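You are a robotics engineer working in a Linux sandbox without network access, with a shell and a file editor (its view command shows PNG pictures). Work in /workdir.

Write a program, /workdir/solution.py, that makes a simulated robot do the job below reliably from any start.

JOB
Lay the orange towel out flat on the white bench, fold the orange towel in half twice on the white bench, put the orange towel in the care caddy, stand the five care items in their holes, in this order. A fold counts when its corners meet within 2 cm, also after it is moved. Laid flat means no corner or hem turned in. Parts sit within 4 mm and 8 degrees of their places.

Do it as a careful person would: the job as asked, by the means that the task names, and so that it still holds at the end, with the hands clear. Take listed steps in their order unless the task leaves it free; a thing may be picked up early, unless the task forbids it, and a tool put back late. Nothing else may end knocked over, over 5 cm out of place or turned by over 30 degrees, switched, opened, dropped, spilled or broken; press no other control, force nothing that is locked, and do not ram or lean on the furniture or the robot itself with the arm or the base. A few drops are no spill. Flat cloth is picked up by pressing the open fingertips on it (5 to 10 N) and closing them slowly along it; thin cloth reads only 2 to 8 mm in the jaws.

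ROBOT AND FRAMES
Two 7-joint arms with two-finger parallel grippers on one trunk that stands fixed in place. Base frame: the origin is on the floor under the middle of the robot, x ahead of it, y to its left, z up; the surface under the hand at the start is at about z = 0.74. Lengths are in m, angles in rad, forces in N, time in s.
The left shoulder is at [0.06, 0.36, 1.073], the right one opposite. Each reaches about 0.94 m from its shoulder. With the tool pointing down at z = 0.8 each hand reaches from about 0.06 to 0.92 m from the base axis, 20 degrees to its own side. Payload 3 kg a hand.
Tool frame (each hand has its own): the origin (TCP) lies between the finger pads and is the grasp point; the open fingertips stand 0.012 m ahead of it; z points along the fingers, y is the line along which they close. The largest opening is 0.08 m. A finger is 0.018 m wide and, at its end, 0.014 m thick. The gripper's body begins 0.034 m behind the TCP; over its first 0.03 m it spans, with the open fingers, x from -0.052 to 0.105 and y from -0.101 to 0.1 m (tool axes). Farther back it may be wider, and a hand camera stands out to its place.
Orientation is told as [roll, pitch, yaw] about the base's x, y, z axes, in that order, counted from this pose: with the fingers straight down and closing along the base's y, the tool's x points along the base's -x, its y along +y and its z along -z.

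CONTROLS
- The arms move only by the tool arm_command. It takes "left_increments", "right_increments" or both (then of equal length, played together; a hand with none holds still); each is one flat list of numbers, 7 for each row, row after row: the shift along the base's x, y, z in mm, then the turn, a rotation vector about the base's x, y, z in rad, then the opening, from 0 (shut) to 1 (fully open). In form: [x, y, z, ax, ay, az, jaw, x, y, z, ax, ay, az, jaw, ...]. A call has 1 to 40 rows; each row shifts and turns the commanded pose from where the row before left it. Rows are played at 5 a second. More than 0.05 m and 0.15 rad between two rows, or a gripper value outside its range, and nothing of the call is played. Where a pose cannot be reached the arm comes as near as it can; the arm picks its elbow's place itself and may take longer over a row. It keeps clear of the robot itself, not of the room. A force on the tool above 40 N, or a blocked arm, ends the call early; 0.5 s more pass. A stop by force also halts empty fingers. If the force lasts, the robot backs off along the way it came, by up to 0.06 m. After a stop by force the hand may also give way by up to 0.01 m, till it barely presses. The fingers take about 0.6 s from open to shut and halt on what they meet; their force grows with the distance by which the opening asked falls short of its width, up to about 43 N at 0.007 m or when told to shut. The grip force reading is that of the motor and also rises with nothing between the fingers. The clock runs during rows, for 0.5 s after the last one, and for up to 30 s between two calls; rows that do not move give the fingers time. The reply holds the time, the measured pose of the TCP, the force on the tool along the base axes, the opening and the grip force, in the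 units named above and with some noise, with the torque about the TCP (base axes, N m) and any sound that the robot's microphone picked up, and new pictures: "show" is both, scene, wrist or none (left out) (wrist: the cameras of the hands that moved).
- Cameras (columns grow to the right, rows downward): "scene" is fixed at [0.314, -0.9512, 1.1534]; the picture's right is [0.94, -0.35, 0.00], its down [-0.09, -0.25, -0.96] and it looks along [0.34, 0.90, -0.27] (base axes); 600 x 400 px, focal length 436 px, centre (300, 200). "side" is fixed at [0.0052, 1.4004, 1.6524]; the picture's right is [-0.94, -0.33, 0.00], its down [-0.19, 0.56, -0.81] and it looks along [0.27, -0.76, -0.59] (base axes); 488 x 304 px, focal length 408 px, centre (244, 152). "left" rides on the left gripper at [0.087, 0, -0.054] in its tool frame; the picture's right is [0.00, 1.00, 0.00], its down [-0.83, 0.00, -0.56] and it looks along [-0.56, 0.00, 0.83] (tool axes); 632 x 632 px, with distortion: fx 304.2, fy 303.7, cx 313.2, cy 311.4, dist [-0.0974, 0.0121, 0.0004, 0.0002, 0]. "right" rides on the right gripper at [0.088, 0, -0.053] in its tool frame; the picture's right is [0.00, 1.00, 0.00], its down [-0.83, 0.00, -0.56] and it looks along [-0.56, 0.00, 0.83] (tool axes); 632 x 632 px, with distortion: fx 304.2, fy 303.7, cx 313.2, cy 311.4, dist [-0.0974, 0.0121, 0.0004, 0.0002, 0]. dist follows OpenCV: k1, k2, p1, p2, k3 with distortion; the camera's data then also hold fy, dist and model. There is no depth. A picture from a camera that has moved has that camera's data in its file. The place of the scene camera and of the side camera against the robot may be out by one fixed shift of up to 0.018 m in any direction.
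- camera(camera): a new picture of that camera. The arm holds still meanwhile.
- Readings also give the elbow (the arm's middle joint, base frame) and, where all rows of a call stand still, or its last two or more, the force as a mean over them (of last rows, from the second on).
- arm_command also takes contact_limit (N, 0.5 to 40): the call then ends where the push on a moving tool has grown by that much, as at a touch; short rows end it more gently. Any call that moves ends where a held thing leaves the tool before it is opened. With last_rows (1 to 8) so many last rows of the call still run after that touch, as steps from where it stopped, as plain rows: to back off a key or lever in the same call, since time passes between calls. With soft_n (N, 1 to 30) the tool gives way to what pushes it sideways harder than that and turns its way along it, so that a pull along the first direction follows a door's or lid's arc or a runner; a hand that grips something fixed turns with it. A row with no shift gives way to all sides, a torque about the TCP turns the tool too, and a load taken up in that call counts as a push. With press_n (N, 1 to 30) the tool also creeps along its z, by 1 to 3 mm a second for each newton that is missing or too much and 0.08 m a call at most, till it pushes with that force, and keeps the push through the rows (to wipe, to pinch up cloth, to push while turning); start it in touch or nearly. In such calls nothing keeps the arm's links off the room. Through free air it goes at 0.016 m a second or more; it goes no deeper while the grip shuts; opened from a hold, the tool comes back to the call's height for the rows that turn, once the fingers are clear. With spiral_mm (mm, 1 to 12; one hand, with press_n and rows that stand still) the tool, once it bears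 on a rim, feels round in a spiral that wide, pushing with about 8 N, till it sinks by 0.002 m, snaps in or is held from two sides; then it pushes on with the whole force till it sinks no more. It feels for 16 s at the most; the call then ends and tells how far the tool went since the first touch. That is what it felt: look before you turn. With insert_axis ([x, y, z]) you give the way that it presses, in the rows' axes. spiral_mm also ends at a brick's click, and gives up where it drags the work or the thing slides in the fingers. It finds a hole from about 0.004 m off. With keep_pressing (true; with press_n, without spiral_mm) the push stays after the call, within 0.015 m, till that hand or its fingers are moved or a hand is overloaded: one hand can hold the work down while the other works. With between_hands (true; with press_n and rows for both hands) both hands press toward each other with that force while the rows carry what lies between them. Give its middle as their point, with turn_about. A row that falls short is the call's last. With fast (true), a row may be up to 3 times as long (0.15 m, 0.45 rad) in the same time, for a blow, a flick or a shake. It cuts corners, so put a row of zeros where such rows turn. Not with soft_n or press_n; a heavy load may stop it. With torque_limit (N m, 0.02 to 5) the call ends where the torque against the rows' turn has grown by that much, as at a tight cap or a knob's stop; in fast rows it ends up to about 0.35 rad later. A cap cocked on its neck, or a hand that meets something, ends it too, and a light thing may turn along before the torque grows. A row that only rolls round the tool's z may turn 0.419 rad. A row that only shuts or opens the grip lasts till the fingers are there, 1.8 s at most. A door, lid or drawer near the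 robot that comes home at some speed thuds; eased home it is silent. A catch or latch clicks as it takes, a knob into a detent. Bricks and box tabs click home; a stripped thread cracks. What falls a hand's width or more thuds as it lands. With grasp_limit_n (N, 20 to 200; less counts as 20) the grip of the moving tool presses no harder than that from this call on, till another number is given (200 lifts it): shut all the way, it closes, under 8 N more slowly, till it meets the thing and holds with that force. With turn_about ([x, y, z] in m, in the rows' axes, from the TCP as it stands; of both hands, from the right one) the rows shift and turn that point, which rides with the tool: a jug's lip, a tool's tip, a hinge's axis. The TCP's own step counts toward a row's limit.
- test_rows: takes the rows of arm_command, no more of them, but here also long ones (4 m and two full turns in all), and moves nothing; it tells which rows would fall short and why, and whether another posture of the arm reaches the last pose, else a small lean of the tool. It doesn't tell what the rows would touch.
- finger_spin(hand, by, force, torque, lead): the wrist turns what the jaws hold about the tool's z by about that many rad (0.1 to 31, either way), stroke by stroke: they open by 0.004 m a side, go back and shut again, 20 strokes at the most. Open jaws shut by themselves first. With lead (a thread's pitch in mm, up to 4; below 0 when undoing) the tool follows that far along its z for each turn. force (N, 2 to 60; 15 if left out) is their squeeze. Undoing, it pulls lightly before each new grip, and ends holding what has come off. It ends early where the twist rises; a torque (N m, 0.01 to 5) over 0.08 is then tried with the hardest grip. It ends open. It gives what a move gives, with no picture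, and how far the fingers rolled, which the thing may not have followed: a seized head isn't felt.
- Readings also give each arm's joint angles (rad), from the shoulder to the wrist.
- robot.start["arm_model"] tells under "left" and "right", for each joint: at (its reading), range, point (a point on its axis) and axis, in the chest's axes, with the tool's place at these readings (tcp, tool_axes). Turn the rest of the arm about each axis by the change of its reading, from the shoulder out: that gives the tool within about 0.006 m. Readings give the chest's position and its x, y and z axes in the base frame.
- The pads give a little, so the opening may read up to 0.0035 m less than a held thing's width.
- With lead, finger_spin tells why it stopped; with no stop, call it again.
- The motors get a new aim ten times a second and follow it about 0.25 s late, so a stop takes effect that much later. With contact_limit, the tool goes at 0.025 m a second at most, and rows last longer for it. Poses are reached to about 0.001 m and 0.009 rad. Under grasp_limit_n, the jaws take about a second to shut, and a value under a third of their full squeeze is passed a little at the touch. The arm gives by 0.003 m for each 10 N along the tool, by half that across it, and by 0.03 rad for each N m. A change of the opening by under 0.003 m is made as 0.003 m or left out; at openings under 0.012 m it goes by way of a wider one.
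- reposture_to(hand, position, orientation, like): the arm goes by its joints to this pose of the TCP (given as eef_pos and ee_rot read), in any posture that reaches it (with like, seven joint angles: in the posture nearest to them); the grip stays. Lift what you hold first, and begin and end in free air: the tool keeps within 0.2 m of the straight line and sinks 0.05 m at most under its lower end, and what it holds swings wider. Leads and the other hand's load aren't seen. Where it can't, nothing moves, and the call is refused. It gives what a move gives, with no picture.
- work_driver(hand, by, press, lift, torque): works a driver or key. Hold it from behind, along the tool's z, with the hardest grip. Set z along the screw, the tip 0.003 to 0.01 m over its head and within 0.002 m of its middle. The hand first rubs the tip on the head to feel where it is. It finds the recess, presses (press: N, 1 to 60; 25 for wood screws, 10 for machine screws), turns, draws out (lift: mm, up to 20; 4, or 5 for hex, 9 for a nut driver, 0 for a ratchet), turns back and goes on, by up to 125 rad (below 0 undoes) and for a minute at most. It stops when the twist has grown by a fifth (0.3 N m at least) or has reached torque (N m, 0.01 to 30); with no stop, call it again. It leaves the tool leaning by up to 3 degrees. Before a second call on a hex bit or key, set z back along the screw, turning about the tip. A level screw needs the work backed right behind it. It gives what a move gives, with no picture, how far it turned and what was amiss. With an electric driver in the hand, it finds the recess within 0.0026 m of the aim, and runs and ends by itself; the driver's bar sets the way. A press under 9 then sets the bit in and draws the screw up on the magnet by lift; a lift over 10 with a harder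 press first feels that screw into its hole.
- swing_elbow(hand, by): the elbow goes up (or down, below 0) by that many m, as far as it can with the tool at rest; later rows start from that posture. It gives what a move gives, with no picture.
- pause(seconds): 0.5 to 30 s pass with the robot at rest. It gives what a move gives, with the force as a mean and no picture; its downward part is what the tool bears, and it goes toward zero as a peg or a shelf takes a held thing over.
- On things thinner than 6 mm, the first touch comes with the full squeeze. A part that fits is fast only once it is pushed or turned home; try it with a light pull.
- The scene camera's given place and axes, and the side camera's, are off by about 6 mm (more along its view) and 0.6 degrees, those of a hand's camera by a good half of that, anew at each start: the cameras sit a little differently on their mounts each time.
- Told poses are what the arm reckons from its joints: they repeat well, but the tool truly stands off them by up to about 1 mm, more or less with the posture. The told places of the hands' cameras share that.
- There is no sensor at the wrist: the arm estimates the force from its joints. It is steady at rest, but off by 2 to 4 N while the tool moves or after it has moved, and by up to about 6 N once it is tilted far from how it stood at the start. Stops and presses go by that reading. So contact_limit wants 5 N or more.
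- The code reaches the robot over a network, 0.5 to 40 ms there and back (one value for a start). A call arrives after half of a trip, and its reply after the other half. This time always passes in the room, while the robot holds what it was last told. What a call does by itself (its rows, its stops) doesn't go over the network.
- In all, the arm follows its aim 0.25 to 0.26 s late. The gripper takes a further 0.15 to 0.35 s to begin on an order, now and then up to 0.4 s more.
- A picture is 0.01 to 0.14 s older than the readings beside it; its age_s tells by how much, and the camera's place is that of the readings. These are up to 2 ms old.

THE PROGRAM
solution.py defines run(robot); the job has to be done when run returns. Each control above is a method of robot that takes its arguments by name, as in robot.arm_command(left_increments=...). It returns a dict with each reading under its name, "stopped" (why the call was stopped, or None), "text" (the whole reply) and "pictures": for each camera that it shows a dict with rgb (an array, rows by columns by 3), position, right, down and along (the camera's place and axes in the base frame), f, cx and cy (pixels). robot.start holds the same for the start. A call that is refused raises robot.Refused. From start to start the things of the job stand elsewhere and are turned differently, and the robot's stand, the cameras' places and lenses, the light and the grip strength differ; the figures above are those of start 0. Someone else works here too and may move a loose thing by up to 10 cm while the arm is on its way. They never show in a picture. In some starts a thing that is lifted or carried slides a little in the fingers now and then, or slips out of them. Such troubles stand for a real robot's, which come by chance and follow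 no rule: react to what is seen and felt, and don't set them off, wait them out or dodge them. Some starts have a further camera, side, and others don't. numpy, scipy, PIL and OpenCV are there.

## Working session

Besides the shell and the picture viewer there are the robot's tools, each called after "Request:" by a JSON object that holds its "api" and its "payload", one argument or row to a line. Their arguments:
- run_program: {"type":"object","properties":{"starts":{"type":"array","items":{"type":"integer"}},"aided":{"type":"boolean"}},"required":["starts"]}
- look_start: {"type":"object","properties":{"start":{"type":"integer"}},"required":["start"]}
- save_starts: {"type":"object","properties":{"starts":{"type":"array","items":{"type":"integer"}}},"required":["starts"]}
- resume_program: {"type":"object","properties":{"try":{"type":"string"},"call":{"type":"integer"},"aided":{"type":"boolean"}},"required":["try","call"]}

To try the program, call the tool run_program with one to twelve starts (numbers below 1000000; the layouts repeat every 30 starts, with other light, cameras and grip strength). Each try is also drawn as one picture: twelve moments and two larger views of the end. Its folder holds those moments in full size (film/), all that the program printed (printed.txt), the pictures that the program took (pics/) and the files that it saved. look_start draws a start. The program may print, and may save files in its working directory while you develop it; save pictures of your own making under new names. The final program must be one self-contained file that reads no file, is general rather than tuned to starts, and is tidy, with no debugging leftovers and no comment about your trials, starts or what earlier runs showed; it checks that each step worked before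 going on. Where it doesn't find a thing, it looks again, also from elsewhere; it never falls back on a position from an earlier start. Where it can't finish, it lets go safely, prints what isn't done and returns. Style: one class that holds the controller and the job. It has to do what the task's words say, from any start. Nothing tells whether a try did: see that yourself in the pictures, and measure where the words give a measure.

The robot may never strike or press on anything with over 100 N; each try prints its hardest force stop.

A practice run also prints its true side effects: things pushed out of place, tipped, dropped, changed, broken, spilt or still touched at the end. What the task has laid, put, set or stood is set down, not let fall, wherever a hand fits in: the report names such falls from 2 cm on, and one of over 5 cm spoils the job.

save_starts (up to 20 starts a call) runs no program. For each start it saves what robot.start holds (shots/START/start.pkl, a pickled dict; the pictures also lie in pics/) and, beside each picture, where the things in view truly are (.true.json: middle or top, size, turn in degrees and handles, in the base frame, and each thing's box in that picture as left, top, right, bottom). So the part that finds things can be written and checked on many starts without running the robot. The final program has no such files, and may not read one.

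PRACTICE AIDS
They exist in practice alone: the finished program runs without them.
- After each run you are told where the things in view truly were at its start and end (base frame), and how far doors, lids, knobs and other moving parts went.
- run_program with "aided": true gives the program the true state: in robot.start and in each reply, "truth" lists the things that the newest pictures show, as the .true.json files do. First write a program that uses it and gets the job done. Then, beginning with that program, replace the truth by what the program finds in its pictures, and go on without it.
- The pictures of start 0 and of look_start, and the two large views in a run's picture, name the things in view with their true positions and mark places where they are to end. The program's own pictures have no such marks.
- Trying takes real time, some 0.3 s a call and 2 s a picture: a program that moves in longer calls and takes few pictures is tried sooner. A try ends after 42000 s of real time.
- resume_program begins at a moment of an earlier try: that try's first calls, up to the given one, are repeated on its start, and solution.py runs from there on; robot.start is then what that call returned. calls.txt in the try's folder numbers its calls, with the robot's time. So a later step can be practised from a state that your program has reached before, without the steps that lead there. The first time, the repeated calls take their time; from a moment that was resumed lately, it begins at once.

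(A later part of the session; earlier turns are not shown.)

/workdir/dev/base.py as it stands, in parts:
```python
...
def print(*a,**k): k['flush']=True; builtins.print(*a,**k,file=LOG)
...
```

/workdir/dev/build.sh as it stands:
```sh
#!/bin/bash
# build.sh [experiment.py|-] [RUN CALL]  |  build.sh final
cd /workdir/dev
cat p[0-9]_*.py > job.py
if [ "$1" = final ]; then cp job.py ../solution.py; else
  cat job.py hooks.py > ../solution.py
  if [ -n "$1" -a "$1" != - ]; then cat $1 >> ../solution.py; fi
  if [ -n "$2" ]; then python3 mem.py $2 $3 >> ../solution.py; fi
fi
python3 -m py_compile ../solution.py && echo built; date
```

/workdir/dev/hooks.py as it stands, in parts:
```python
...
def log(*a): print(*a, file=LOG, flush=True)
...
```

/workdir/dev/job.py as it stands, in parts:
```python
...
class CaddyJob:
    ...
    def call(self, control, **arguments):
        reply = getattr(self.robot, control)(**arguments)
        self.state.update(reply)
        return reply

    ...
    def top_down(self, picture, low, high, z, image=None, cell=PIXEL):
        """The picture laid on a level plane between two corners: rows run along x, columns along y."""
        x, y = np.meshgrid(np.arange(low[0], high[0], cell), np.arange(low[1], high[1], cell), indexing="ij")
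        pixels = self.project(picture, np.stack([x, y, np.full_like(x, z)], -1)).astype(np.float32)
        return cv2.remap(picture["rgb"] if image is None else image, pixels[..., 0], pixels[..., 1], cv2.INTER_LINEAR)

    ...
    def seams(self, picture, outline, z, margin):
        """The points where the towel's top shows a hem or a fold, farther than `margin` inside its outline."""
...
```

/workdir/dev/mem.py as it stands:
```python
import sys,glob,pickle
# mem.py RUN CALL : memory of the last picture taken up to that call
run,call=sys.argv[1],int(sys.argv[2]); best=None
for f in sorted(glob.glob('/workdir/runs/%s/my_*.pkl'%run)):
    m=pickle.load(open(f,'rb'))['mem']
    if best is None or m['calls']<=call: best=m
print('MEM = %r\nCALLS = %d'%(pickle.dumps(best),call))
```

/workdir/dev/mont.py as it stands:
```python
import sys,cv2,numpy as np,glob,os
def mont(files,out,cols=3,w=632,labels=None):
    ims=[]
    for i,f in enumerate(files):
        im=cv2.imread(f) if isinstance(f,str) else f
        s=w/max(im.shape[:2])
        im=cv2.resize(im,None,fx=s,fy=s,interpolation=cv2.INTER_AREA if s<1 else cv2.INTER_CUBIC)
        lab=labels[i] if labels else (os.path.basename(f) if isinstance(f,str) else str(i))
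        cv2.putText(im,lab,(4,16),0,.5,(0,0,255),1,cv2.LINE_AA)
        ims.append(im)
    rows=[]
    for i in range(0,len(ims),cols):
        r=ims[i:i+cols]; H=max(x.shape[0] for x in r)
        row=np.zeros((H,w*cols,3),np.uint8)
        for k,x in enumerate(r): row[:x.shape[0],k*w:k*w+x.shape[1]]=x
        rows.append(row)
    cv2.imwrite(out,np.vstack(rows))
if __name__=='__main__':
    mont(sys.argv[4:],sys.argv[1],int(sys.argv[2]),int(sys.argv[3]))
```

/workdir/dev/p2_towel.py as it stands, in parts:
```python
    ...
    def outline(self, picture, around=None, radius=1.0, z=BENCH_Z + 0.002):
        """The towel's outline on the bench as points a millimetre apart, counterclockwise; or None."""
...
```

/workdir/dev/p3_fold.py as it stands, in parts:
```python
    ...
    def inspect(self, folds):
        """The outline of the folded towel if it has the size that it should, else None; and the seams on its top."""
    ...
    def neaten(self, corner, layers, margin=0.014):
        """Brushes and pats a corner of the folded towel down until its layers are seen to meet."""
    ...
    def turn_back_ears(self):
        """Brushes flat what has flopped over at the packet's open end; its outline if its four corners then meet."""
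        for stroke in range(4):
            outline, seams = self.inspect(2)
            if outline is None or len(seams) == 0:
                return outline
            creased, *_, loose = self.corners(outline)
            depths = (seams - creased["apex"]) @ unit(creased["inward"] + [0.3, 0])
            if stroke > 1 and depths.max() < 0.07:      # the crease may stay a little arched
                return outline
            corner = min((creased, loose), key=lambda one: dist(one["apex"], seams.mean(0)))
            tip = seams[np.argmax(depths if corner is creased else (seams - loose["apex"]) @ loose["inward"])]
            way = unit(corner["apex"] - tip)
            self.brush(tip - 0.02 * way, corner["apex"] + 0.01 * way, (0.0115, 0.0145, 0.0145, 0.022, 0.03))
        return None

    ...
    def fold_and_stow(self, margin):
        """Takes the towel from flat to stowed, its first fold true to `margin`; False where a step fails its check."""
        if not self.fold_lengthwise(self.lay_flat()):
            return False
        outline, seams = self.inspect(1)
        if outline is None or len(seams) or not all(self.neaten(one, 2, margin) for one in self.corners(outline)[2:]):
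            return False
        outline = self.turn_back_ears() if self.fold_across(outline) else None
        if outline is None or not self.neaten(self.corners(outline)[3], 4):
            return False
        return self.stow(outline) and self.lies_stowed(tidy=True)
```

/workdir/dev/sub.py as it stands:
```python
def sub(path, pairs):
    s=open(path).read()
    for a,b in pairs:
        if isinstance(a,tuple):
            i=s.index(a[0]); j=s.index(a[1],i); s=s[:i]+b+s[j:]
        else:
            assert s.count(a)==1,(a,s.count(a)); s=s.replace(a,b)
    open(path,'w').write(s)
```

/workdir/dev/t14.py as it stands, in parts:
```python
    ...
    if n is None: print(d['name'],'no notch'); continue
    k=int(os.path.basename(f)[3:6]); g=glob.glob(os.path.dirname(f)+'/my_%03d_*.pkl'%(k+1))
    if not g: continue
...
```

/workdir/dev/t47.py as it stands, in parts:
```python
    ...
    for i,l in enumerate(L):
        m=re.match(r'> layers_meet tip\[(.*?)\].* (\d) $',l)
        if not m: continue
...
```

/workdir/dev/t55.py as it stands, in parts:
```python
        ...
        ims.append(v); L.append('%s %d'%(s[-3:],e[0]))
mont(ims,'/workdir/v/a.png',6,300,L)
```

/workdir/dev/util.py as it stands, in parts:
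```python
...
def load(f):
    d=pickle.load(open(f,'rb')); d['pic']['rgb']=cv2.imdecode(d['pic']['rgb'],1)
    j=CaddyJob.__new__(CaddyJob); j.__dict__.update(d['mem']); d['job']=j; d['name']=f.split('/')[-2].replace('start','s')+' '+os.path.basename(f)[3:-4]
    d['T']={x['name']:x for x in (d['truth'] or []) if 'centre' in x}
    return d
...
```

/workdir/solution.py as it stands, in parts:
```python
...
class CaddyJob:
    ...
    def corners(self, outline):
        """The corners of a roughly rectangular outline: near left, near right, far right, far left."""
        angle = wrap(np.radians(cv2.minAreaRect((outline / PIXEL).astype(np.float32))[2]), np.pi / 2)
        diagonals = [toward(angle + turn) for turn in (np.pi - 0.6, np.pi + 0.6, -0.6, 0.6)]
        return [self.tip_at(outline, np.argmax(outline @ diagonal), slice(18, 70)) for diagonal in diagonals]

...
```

```bash
cd /workdir/runs; grep -h TEXT 0[6-8]*/log.txt | grep -o "[0-9]\+\(\.[0-9]\)\? N" | sort -n | uniq -c | awk '{printf "%s×%s ",$2,$1}'; echo; awk '/^> stow/{n++} n==2{print} /^< stow False/{exit}' 083_start748/log.txt | sed 's/ Q \[.*//' | cut -c1-150 | head -62
```

```text
40×4 43×1 45×1 46×1 48×2 49×1 50×3 53×1 54×1 55×3 57×1 59×2 60×1 65×1 
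> stow <(669, 2)> 
      #482 t=998.1 l[ 0.55   0.124  1.13  -0.295  0.001  0.004] F[-2.4, 0.2, -0.7] w0.0801 g0 
   PIC 82 #483 left look_for_caddy ([[0.602, -0.07, 0.741], [0.608, -0.073, 0.743], [0.615, -0.067, 0.745], [0.608, -0.067, 0.747]], 0.26)
< find_caddy False
      #484 t=999.4 l[ 0.571  0.074  1.13  -0.3   -0.002 -0.005] F[-2.6, 0.1, -1.9] w0.0801 g0 
      TEXT ['left hand out of reach, approached as far as the arm can: row 2 (row 2: the arm would meet the other arm; short by 0.016 m and 0.0 rad)']
   PIC 83 #485 left look_for_caddy ([[0.602, -0.07, 0.741], [0.608, -0.073, 0.743], [0.615, -0.067, 0.745], [0.608, -0.067, 0.747]], 0.26)
< find_caddy True
      #486 t=1003.8 l[0.419 0.659 1.1   0.005 0.    0.002] F[-2.0, -0.7, -1.2] w0.0801 g0 
> slide_to_edge <(669, 2)> 4 
      #487 t=1005.9 r[ 0.515 -0.203  0.91  -0.3   -0.002 -0.002] F[-0.5, 0.2, 0.5] w0.0797 g0 
   PIC 84 #488 right slide_to_edge ([[0.602, -0.07, 0.741], [0.608, -0.073, 0.743], [0.615, -0.067, 0.745], [0.608, -0.067, 0.747]], 0.26)
< end_now [ 0.456 -0.202]
      #489 t=1007.9 r[ 0.485 -0.148  0.81  -0.003 -0.001 -0.492] F[0.1, -0.1, 3.0] w0.0359 g0 
      #490 t=1009.2 r[ 0.485 -0.148  0.77  -0.003 -0.001 -0.501] F[0.8, 0.8, 1.5] w0.0359 g0 
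      #491 t=1011.4 r[ 0.485 -0.148  0.758 -0.003 -0.001 -0.501] F[0.7, 0.0, 1.1] w0.0359 g0 
      #492 t=1012.7 r[ 0.485 -0.148  0.756 -0.003 -0.001 -0.501] F[0.6, 0.6, 2.9] w0.0359 g0 
      #493 t=1014.0 r[ 0.485 -0.148  0.756 -0.003 -0.001 -0.501] F[-0.2, 0.9, 6.2] w0.0359 g0 
      #494 t=1015.3 r[ 0.485 -0.148  0.756 -0.003 -0.001 -0.501] F[-1.6, 0.1, 9.1] w0.0359 g0 
      #495 t=1023.9 r[ 0.334 -0.428  0.755  0.002 -0.    -0.5  ] F[0.1, 1.6, 7.8] w0.0359 g0 
      #496 t=1025.3 r[ 0.333 -0.429  0.797  0.003  0.001 -0.503] F[0.6, 1.5, 0.0] w0.0359 g0 
      TEXT ['right hand out of reach, approached as far as the arm can: row 3 (row 3: joint 4 at its end (1 is at the shoulder); short by 0.016 m and 
      #497 t=1026.6 r[ 0.333 -0.429  0.797  0.003  0.001 -0.503] F[0.5, 1.9, 0.1] w0.0796 g0 
      TEXT ['right hand out of reach, approached as far as the arm can: row 1 (row 1: joint 4 at its end (1 is at the shoulder); short by 0.041 m and 
   PIC 85 #498 right slide_to_edge ([[0.453, -0.351, 0.741], [0.458, -0.354, 0.743], [0.465, -0.348, 0.746], [0.459, -0.348, 0.747]], 0.26)
      #499 t=1027.5 r[ 0.333 -0.429  0.797  0.003  0.001 -0.503] F[0.6, 1.6, 0.1] w0.0796 g0 
      TEXT ['right hand out of reach, approached as far as the arm can: row 1 (row 1: joint 4 at its end (1 is at the shoulder); short by 0.041 m and 
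   PIC 86 #500 right slide_to_edge ([[0.453, -0.351, 0.741], [0.458, -0.354, 0.743], [0.465, -0.348, 0.746], [0.459, -0.348, 0.747]], 0.26)
< end_now [ 0.316 -0.463]
      #501 t=1028.8 r[ 0.334 -0.427  0.798  0.003  0.001 -0.503] F[0.5, 0.0, -0.2] w0.0362 g0 
      TEXT ["right hand out of reach, approached as far as the arm can: row 1 (row 1: the arm would meet the robot's body; short by 0.023 m and 0.017 
      #502 t=1029.9 r[ 0.346 -0.411  0.77   0.004  0.    -0.511] F[-0.8, -0.5, 1.6] w0.0362 g0 
      #503 t=1032.1 r[ 0.346 -0.411  0.758 -0.005 -0.002 -0.513] F[0.7, 0.0, 3.2] w0.0362 g0 
      #504 t=1033.4 r[ 0.346 -0.411  0.756 -0.004 -0.    -0.511] F[1.4, -0.9, 4.9] w0.0362 g0 
      #505 t=1034.7 r[ 0.346 -0.411  0.756 -0.003 -0.001 -0.513] F[0.4, -0.1, 9.0] w0.0362 g0 
      #506 t=1035.8 r[ 0.337 -0.427  0.756 -0.004 -0.    -0.513] F[1.8, 2.3, 6.0] w0.0362 g0 
      #507 t=1037.2 r[ 0.337 -0.427  0.8   -0.005  0.001 -0.513] F[-0.1, 1.2, -0.4] w0.0362 g0 
      TEXT ['right hand out of reach, approached as far as the arm can: row 4 (row 4: joint 4 at its end (1 is at the shoulder); short by 0.014 m and 
      #508 t=1038.7 r[ 0.337 -0.427  0.8   -0.005 -0.002 -0.513] F[0.0, 1.5, -0.1] w0.0801 g0 
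      TEXT ['right hand out of reach, approached as far as the arm can: row 1 (row 1: joint 4 at its end (1 is at the shoulder); short by 0.04 m and 0
   PIC 87 #509 right slide_to_edge ([[0.444, -0.367, 0.741], [0.449, -0.37, 0.744], [0.456, -0.364, 0.746], [0.449, -0.364, 0.747]], 0.24)
      #510 t=1039.5 r[ 0.337 -0.427  0.8   -0.005 -0.002 -0.513] F[-0.2, 1.3, -0.3] w0.0801 g0 
      TEXT ['right hand out of reach, approached as far as the arm can: row 1 (row 1: joint 4 at its end (1 is at the shoulder); short by 0.04 m and 0
   PIC 88 #511 right slide_to_edge ([[0.444, -0.367, 0.741], [0.449, -0.37, 0.744], [0.456, -0.364, 0.746], [0.449, -0.364, 0.747]], 0.24)
< end_now [ 0.366 -0.462]
      #512 t=1040.9 r[ 0.337 -0.427  0.8   -0.005 -0.002 -0.513] F[-0.2, 1.3, -0.4] w0.0362 g0 
      TEXT ['right hand out of reach, approached as far as the arm can: row 1 (row 1: joint 4 at its end (1 is at the shoulder); short by 0.04 m and 0
      #513 t=1042.6 r[ 0.363 -0.402  0.77   0.004  0.004  0.059] F[-0.9, 0.0, 1.1] w0.0362 g0 
      #514 t=1044.7 r[ 0.363 -0.402  0.757  0.003  0.004  0.057] F[0.1, 0.5, 3.0] w0.0362 g0 
      #515 t=1046.0 r[ 0.363 -0.402  0.756  0.003  0.004  0.057] F[0.5, 1.0, 4.9] w0.0362 g0 
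      #516 t=1047.4 r[ 0.363 -0.402  0.756  0.003  0.004  0.056] F[0.6, 0.7, 7.0] w0.0362 g0 
      #517 t=1048.5 r[ 0.364 -0.419  0.756  0.004  0.003  0.059] F[0.3, 2.8, 5.9] w0.0362 g0 
      #518 t=1050.0 r[ 0.364 -0.421  0.814  0.003  0.005  0.056] F[0.5, 1.7, 0.3] w0.0362 g0 
      #519 t=1054.0 r[ 0.62  -0.252  1.19  -0.305  0.001 -0.002] F[-0.5, 0.8, 0.9] w0.0801 g0 
      #520 t=1058.3 r[ 0.619 -0.253  1.19  -0.304  0.005 -0.001] F[-1.1, -0.2, 1.9] w0.0801 g0 {'hand': 'right', 'position': [0.6197, -0.252, 1.1904],
   PIC 89 #521 right slide_to_edge ([[0.444, -0.384, 0.741], [0.449, -0.387, 0.744], [0.455, -0.382, 0.746], [0.449, -0.383, 0.747]], 0.21)
      #522 t=1061.1 r[ 0.431 -0.522  0.91  -0.304 -0.001 -0.004] F[-0.6, -0.2, 0.1] w0.0801 g0 
   PIC 90 #523 right slide_to_edge ([[0.444, -0.384, 0.741], [0.449, -0.387, 0.744], [0.455, -0.382, 0.746], [0.449, -0.383, 0.747]], 0.21)
< end_now None
< slide_to_edge None t=1061 #523 real=2534
< stow False t=1061 #523 real=2534
```

```bash
cd /workdir/runs; awk '/^< fold_lengthwise/{f=1} /^< stow/{f=0; print} f' 083_start748/log.txt | grep "PIC\|^< stow\|^> brush\|^< fold" | sed 's/\], \[/|/g; s/, 0\.7[0-9]*|/|/g; s/0\.//g' | cut -c1-100 | uniq -f4 | head -70
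```

```text
< fold_lengthwise True t=370 #172 real=967
   PIC 30 #175 right inspect ([[548, -441|557, -439|556, -044|555, -045, 741]], 52)
> brush [ 512 -391] [ 555 -435] (0065, 0065) 
   PIC 32 #184 right layers_meet ([[547, -441|557, -439|556, -044|555, -045, 741]], 52)
> brush [ 514 -088] [ 558 -045] (0065, 0065) 
   PIC 33 #191 right layers_meet ([[547, -441|557, -439|557, -044|555, -045, 741]], 52)
   PIC 34 #193 right slide_to_edge ([[547, -441|557, -439|557, -044|555, -045, 741]], 52)
   PIC 35 #201 right slide_to_edge ([[548, -473|555, -476|558, -085|556, -085, 741]], 52)
   PIC 37 #211 right fold_across ([[546, -303, 897|557, -295, 892|558, -085|556, -085, 741]], 33)
< fold_across True t=450 #215 real=1103
   PIC 38 #217 right inspect ([[551, -071|557, -071|558, -08|557, -081, 741]], 26)
> brush [ 514 -115] [ 557 -07 ] (0115, 0115) 
   PIC 40 #228 right layers_meet ([[551, -071|558, -07|558, -08|557, -08, 741]], 26)
   PIC 41 #230 left look_for_caddy ([[551, -071|558, -07|558, -08|557, -08, 741]], 26)
   PIC 42 #234 right slide_to_edge ([[551, -071|558, -07|558, -08|557, -08, 741]], 26)
   PIC 43 #243 right slide_to_edge ([[554, -286|561, -286|561, -295|56, -296, 741]], 27)
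   PIC 45 #255 right slide_to_edge ([[555, -283|562, -283|562, -292|561, -293, 741]], 27)
< stow True t=552 #268 real=1354
< fold_lengthwise True t=874 #415 real=2148
   PIC 69 #418 right inspect ([[553, -047|558, -049|561, -444|553, -445, 741]], 5)
> brush [ 515 -395] [ 558 -44 ] (0065, 0065) 
   PIC 71 #429 right layers_meet ([[553, -047|558, -049|561, -444|553, -445, 741]], 5)
> brush [ 518 -092] [ 56  -047] (0065, 0065) 
   PIC 72 #437 right layers_meet ([[553, -047|558, -049|561, -444|553, -445, 741]], 5)
   PIC 73 #439 right slide_to_edge ([[553, -047|558, -049|561, -444|553, -445, 741]], 5)
   PIC 74 #448 right slide_to_edge ([[552, -085|557, -086|561, -479|553, -48, 731]], 49)
   PIC 76 #458 right fold_across ([[552, -086|557, -087|56, -296, 895|552, -295, 899]], 32)
< fold_across True t=958 #462 real=2302
   PIC 77 #464 right inspect ([[552, -078|559, -077|562, -069|555, -071, 747]], 25)
> brush [ 433 -274] [ 411 -06 ] (0115, 0145, 0145, 0220, 0300) 
   PIC 79 #471 right inspect ([[602, -07|608, -073|615, -067|608, -066, 747]], 26)
> brush [ 554 -083] [ 613 -065] (0115, 0115) 
   PIC 81 #481 right layers_meet ([[602, -07|608, -073|615, -067|608, -067, 747]], 26)
   PIC 82 #483 left look_for_caddy ([[602, -07|608, -073|615, -067|608, -067, 747]], 26)
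   PIC 84 #488 right slide_to_edge ([[602, -07|608, -073|615, -067|608, -067, 747]], 26)
   PIC 85 #498 right slide_to_edge ([[453, -351|458, -354|465, -348|459, -348, 747]], 26)
   PIC 87 #509 right slide_to_edge ([[444, -367|449, -37|456, -364|449, -364, 747]], 24)
   PIC 89 #521 right slide_to_edge ([[444, -384|449, -387|455, -382|449, -383, 747]], 21)
< stow False t=1061 #523 real=2534
< fold_lengthwise True t=2216 #1022 real=5775
   PIC 160 #1025 right inspect ([[556, -051|554, -055|552, -448|557, -444, 744]], 5)
```

```bash
cd /workdir/dev; cat util.py | head -30; cat > t58.py <<'E'
from util import *
import re
ims=[];L=[]
for d in sorted(glob.glob('/workdir/runs/083_*')):
    n=None
    for l in open(d+'/log.txt'):
        m=re.match(r'\s+PIC (\d+) ',l)
        if m: n=int(m.group(1)); tr=l
        if l.startswith('> layers_meet'): call=l
        if l.startswith('< layers_meet False'):
            f=glob.glob(d+'/my_%03d_*.pkl'%n)[0]; D=pickle.load(open(f,'rb')); p=D['pic']; p['rgb']=cv2.imdecode(p['rgb'],1)
            j=CaddyJob.__new__(CaddyJob); j.__dict__.update(D['mem']); c=np.array(p['position'][:2]); a=call.split(); z=0.74+0.0015*int(a[-2]); mg=float(a[-1])
            v=j.top_down(p,c-0.06,c+0.04,z,cell=0.00033)[:,:,::-1].copy(); o=j.outline(p,c,0.07,z); S=j.seams(p,o,z,mg)
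            for s in S[::2]: cv2.circle(v,tuple(((s-c+0.06)/0.00033)[::-1].astype(int).tolist()),1,(255,0,0),-1)
            ims.append(v[::-1,::-1].copy()); L.append('%s %d L%s'%(d[-3:],n,a[-2])); print(L[-1],tr[tr.index('(['):].strip())
mont(ims,'/workdir/v/a.png',4,380,L)
E
python3 t58.py
```

```text
import sys,glob,pickle,os,cv2,numpy as np
sys.path.insert(0,'/workdir/dev')
from mont import mont
from job import *
np.set_printoptions(precision=4,suppress=True,linewidth=200)
def load(f):
    d=pickle.load(open(f,'rb')); d['pic']['rgb']=cv2.imdecode(d['pic']['rgb'],1)
    j=CaddyJob.__new__(CaddyJob); j.__dict__.update(d['mem']); d['job']=j; d['name']=f.split('/')[-2].replace('start','s')+' '+os.path.basename(f)[3:-4]
    d['T']={x['name']:x for x in (d['truth'] or []) if 'centre' in x}
    return d
def files(*pats):
    return [f for p in pats for f in sorted(glob.glob('/workdir/runs/'+p))]
738 33 L2 ([[0.554, 0.005, 0.745], [0.559, -0.002, 0.747], [0.543, -0.395, 0.741], [0.553, -0.386, 0.75]], 0.52)
738 34 L2 ([[0.554, 0.005, 0.745], [0.559, -0.002, 0.747], [0.543, -0.395, 0.742], [0.553, -0.387, 0.749]], 0.52)
738 104 L4 ([[0.56, -0.028, 0.745], [0.554, -0.031, 0.741], [0.552, -0.027, 0.751], [0.555, -0.024, 0.745]], 0.27)
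738 105 L4 ([[0.56, -0.028, 0.745], [0.554, -0.031, 0.741], [0.552, -0.027, 0.751], [0.556, -0.024, 0.745]], 0.27)
745 47 L6 ([[0.525, 0.222, 0.75], [0.509, 0.205, 0.761], [0.514, 0.232, 0.745], [0.521, 0.23, 0.75]], 0.26)
745 48 L6 ([[0.524, 0.222, 0.75], [0.509, 0.205, 0.761], [0.514, 0.233, 0.745], [0.521, 0.23, 0.751]], 0.26)
745 125 L4 ([[0.558, -0.021, 0.742], [0.551, -0.022, 0.747], [0.552, -0.022, 0.741], [0.558, -0.024, 0.741]], 0.26)
745 126 L4 ([[0.558, -0.021, 0.742], [0.551, -0.021, 0.747], [0.552, -0.022, 0.741], [0.558, -0.024, 0.741]], 0.26)
```

View /workdir/v/a.png

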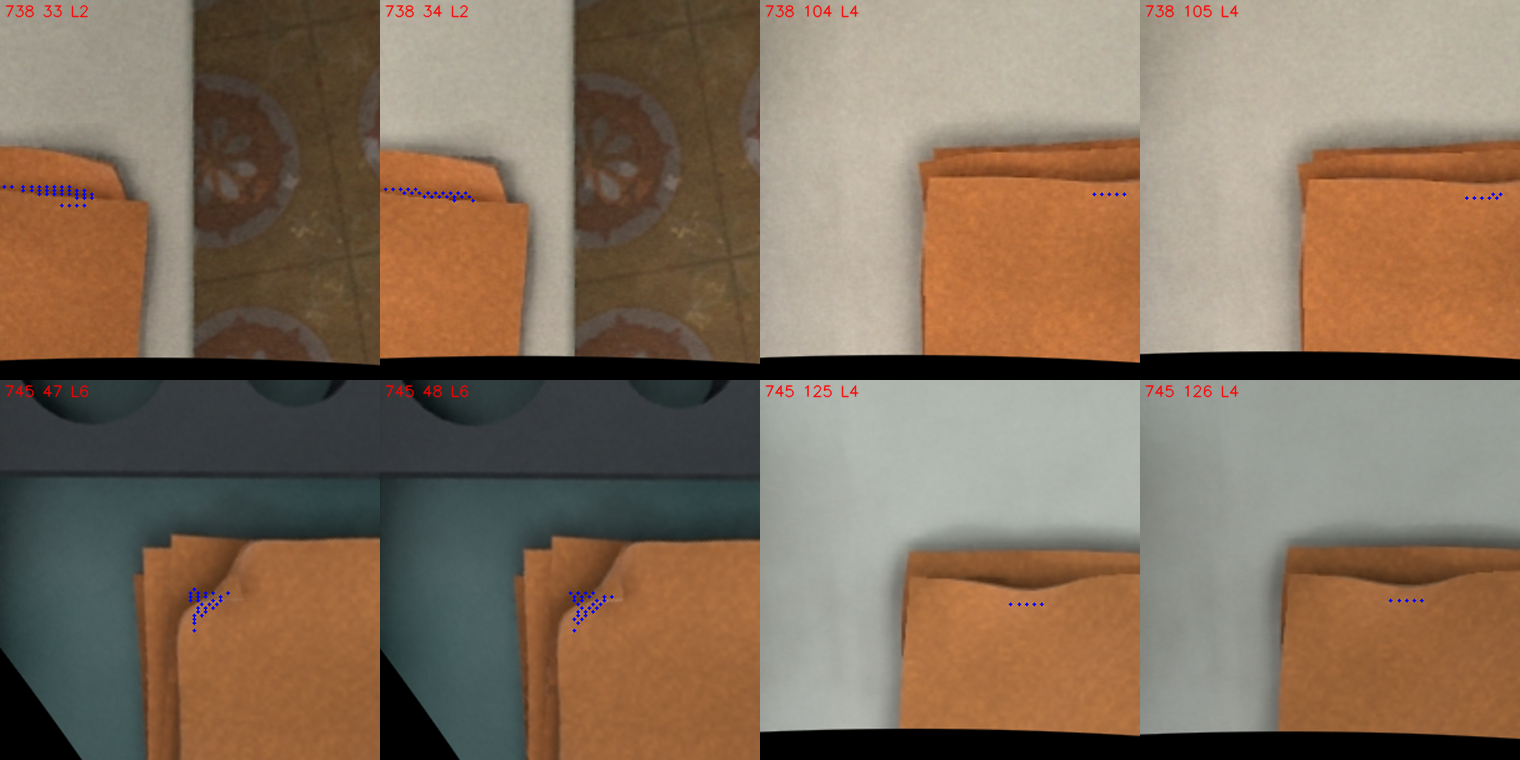

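```bash
cd /workdir/dev; python3 - <<'E'
from sub import sub
sub('p3_fold.py',[
('not self.neaten(self.corners(outline)[3], 4):','not self.neaten(self.corners(outline)[3], 4, 0.016):'),
('''            outline, seams = self.inspect(2)
            if outline is None or len(seams) == 0:
                return outline
''','''            outline, seams = self.inspect(2)
            if outline is None:
                return None
            seams = seams[seams[:, 1] > outline[:, 1].min() + 0.045]    # a stroke from beyond the fold would push it away
            if len(seams) == 0:
                return outline
''')])
E
./build.sh final; python3 -m pyflakes ../solution.py 2>/dev/null; awk 'length>130' ../solution.py | wc -l; diff final_v3.txt ../solution.py
```

```text
built
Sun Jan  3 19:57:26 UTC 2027
0
845a846,851
>     def short_of_wall(self, point, inside):
>         """The point, drawn back so that shut fingers clear the caddy's wall or, inside it, the rack; and the way to that."""
>         along = self.caddy["along"]
>         way, limit = (along, RACK_ALONG[0] - 0.018) if inside else (perp(along), -CADDY_SIZE[1] / 2 - 0.028)
>         return point - max((point - self.caddy["middle"]) @ way - limit, 0) * way, way
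> 
848,849c854,855
<         end = np.array([end[0], min(end[1], self.wall_y() - 0.028)])
<         yaw = self.yaw_for("right", end, self.caddy["along"], 1.0)
---
>         end, to_wall = self.short_of_wall(end, self.in_caddy(start))
>         yaw = self.yaw_for("right", end, perp(to_wall), 1.0)
1023c1029
<         flap = (start[:2] - right) @ way + 0.0165
---
>         flap = (start[:2] - right) @ way + 0.0145
1031c1037
<         left = self.end_now(self.snap("right"), left - 0.003 * perp(way), way)
---
>         left = self.end_now(self.snap("right"), left, way)
1074a1081
>         spot = self.short_of_wall(spot, self.in_caddy(start))[0]
1088c1095,1098
<             if outline is None or len(seams) == 0:
---
>             if outline is None:
>                 return None
>             seams = seams[seams[:, 1] > outline[:, 1].min() + 0.045]    # a stroke from beyond the fold would push it away
>             if len(seams) == 0:
1122,1123c1132,1133
<     def lies_stowed(self):
<         """Whether the towel is seen to lie in the compartment, neatly folded."""
---
>     def lies_stowed(self, tidy=False):
>         """Whether the towel is seen to lie in the compartment, neatly folded; `tidy` first pats its loose corner down."""
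1125c1135
<         if outline is None or len(seams):
---
>         if outline is None:
1127,1129c1137,1142
<         offsets, along = outline - self.caddy_point(-0.03, 0), self.caddy["along"]
<         return (np.abs(offsets @ along).max() < 0.126 and np.abs(cross(along, offsets)).max() < 0.116
<                 and self.layers_meet(self.corners(outline)[3], 7))
---
>         offsets, along, loose = outline - self.caddy_point(-0.03, 0), self.caddy["along"], self.corners(outline)[3]
>         if np.abs(offsets @ along).max() > 0.126 or np.abs(cross(along, offsets)).max() > 0.116:
>             return False
>         if tidy:        # the caddy's floor is about as thick as two more layers
>             return self.neaten(loose, 6) and self.lies_stowed()
>         return len(seams) == 0 and self.layers_meet(loose, 6)
1139c1152,1154
<         return outline is not None and self.neaten(self.corners(outline)[3], 4) and self.stow(outline) and self.lies_stowed()
---
>         if outline is None or not self.neaten(self.corners(outline)[3], 4, 0.016):
>             return False
>         return self.stow(outline) and self.lies_stowed(tidy=True)
```

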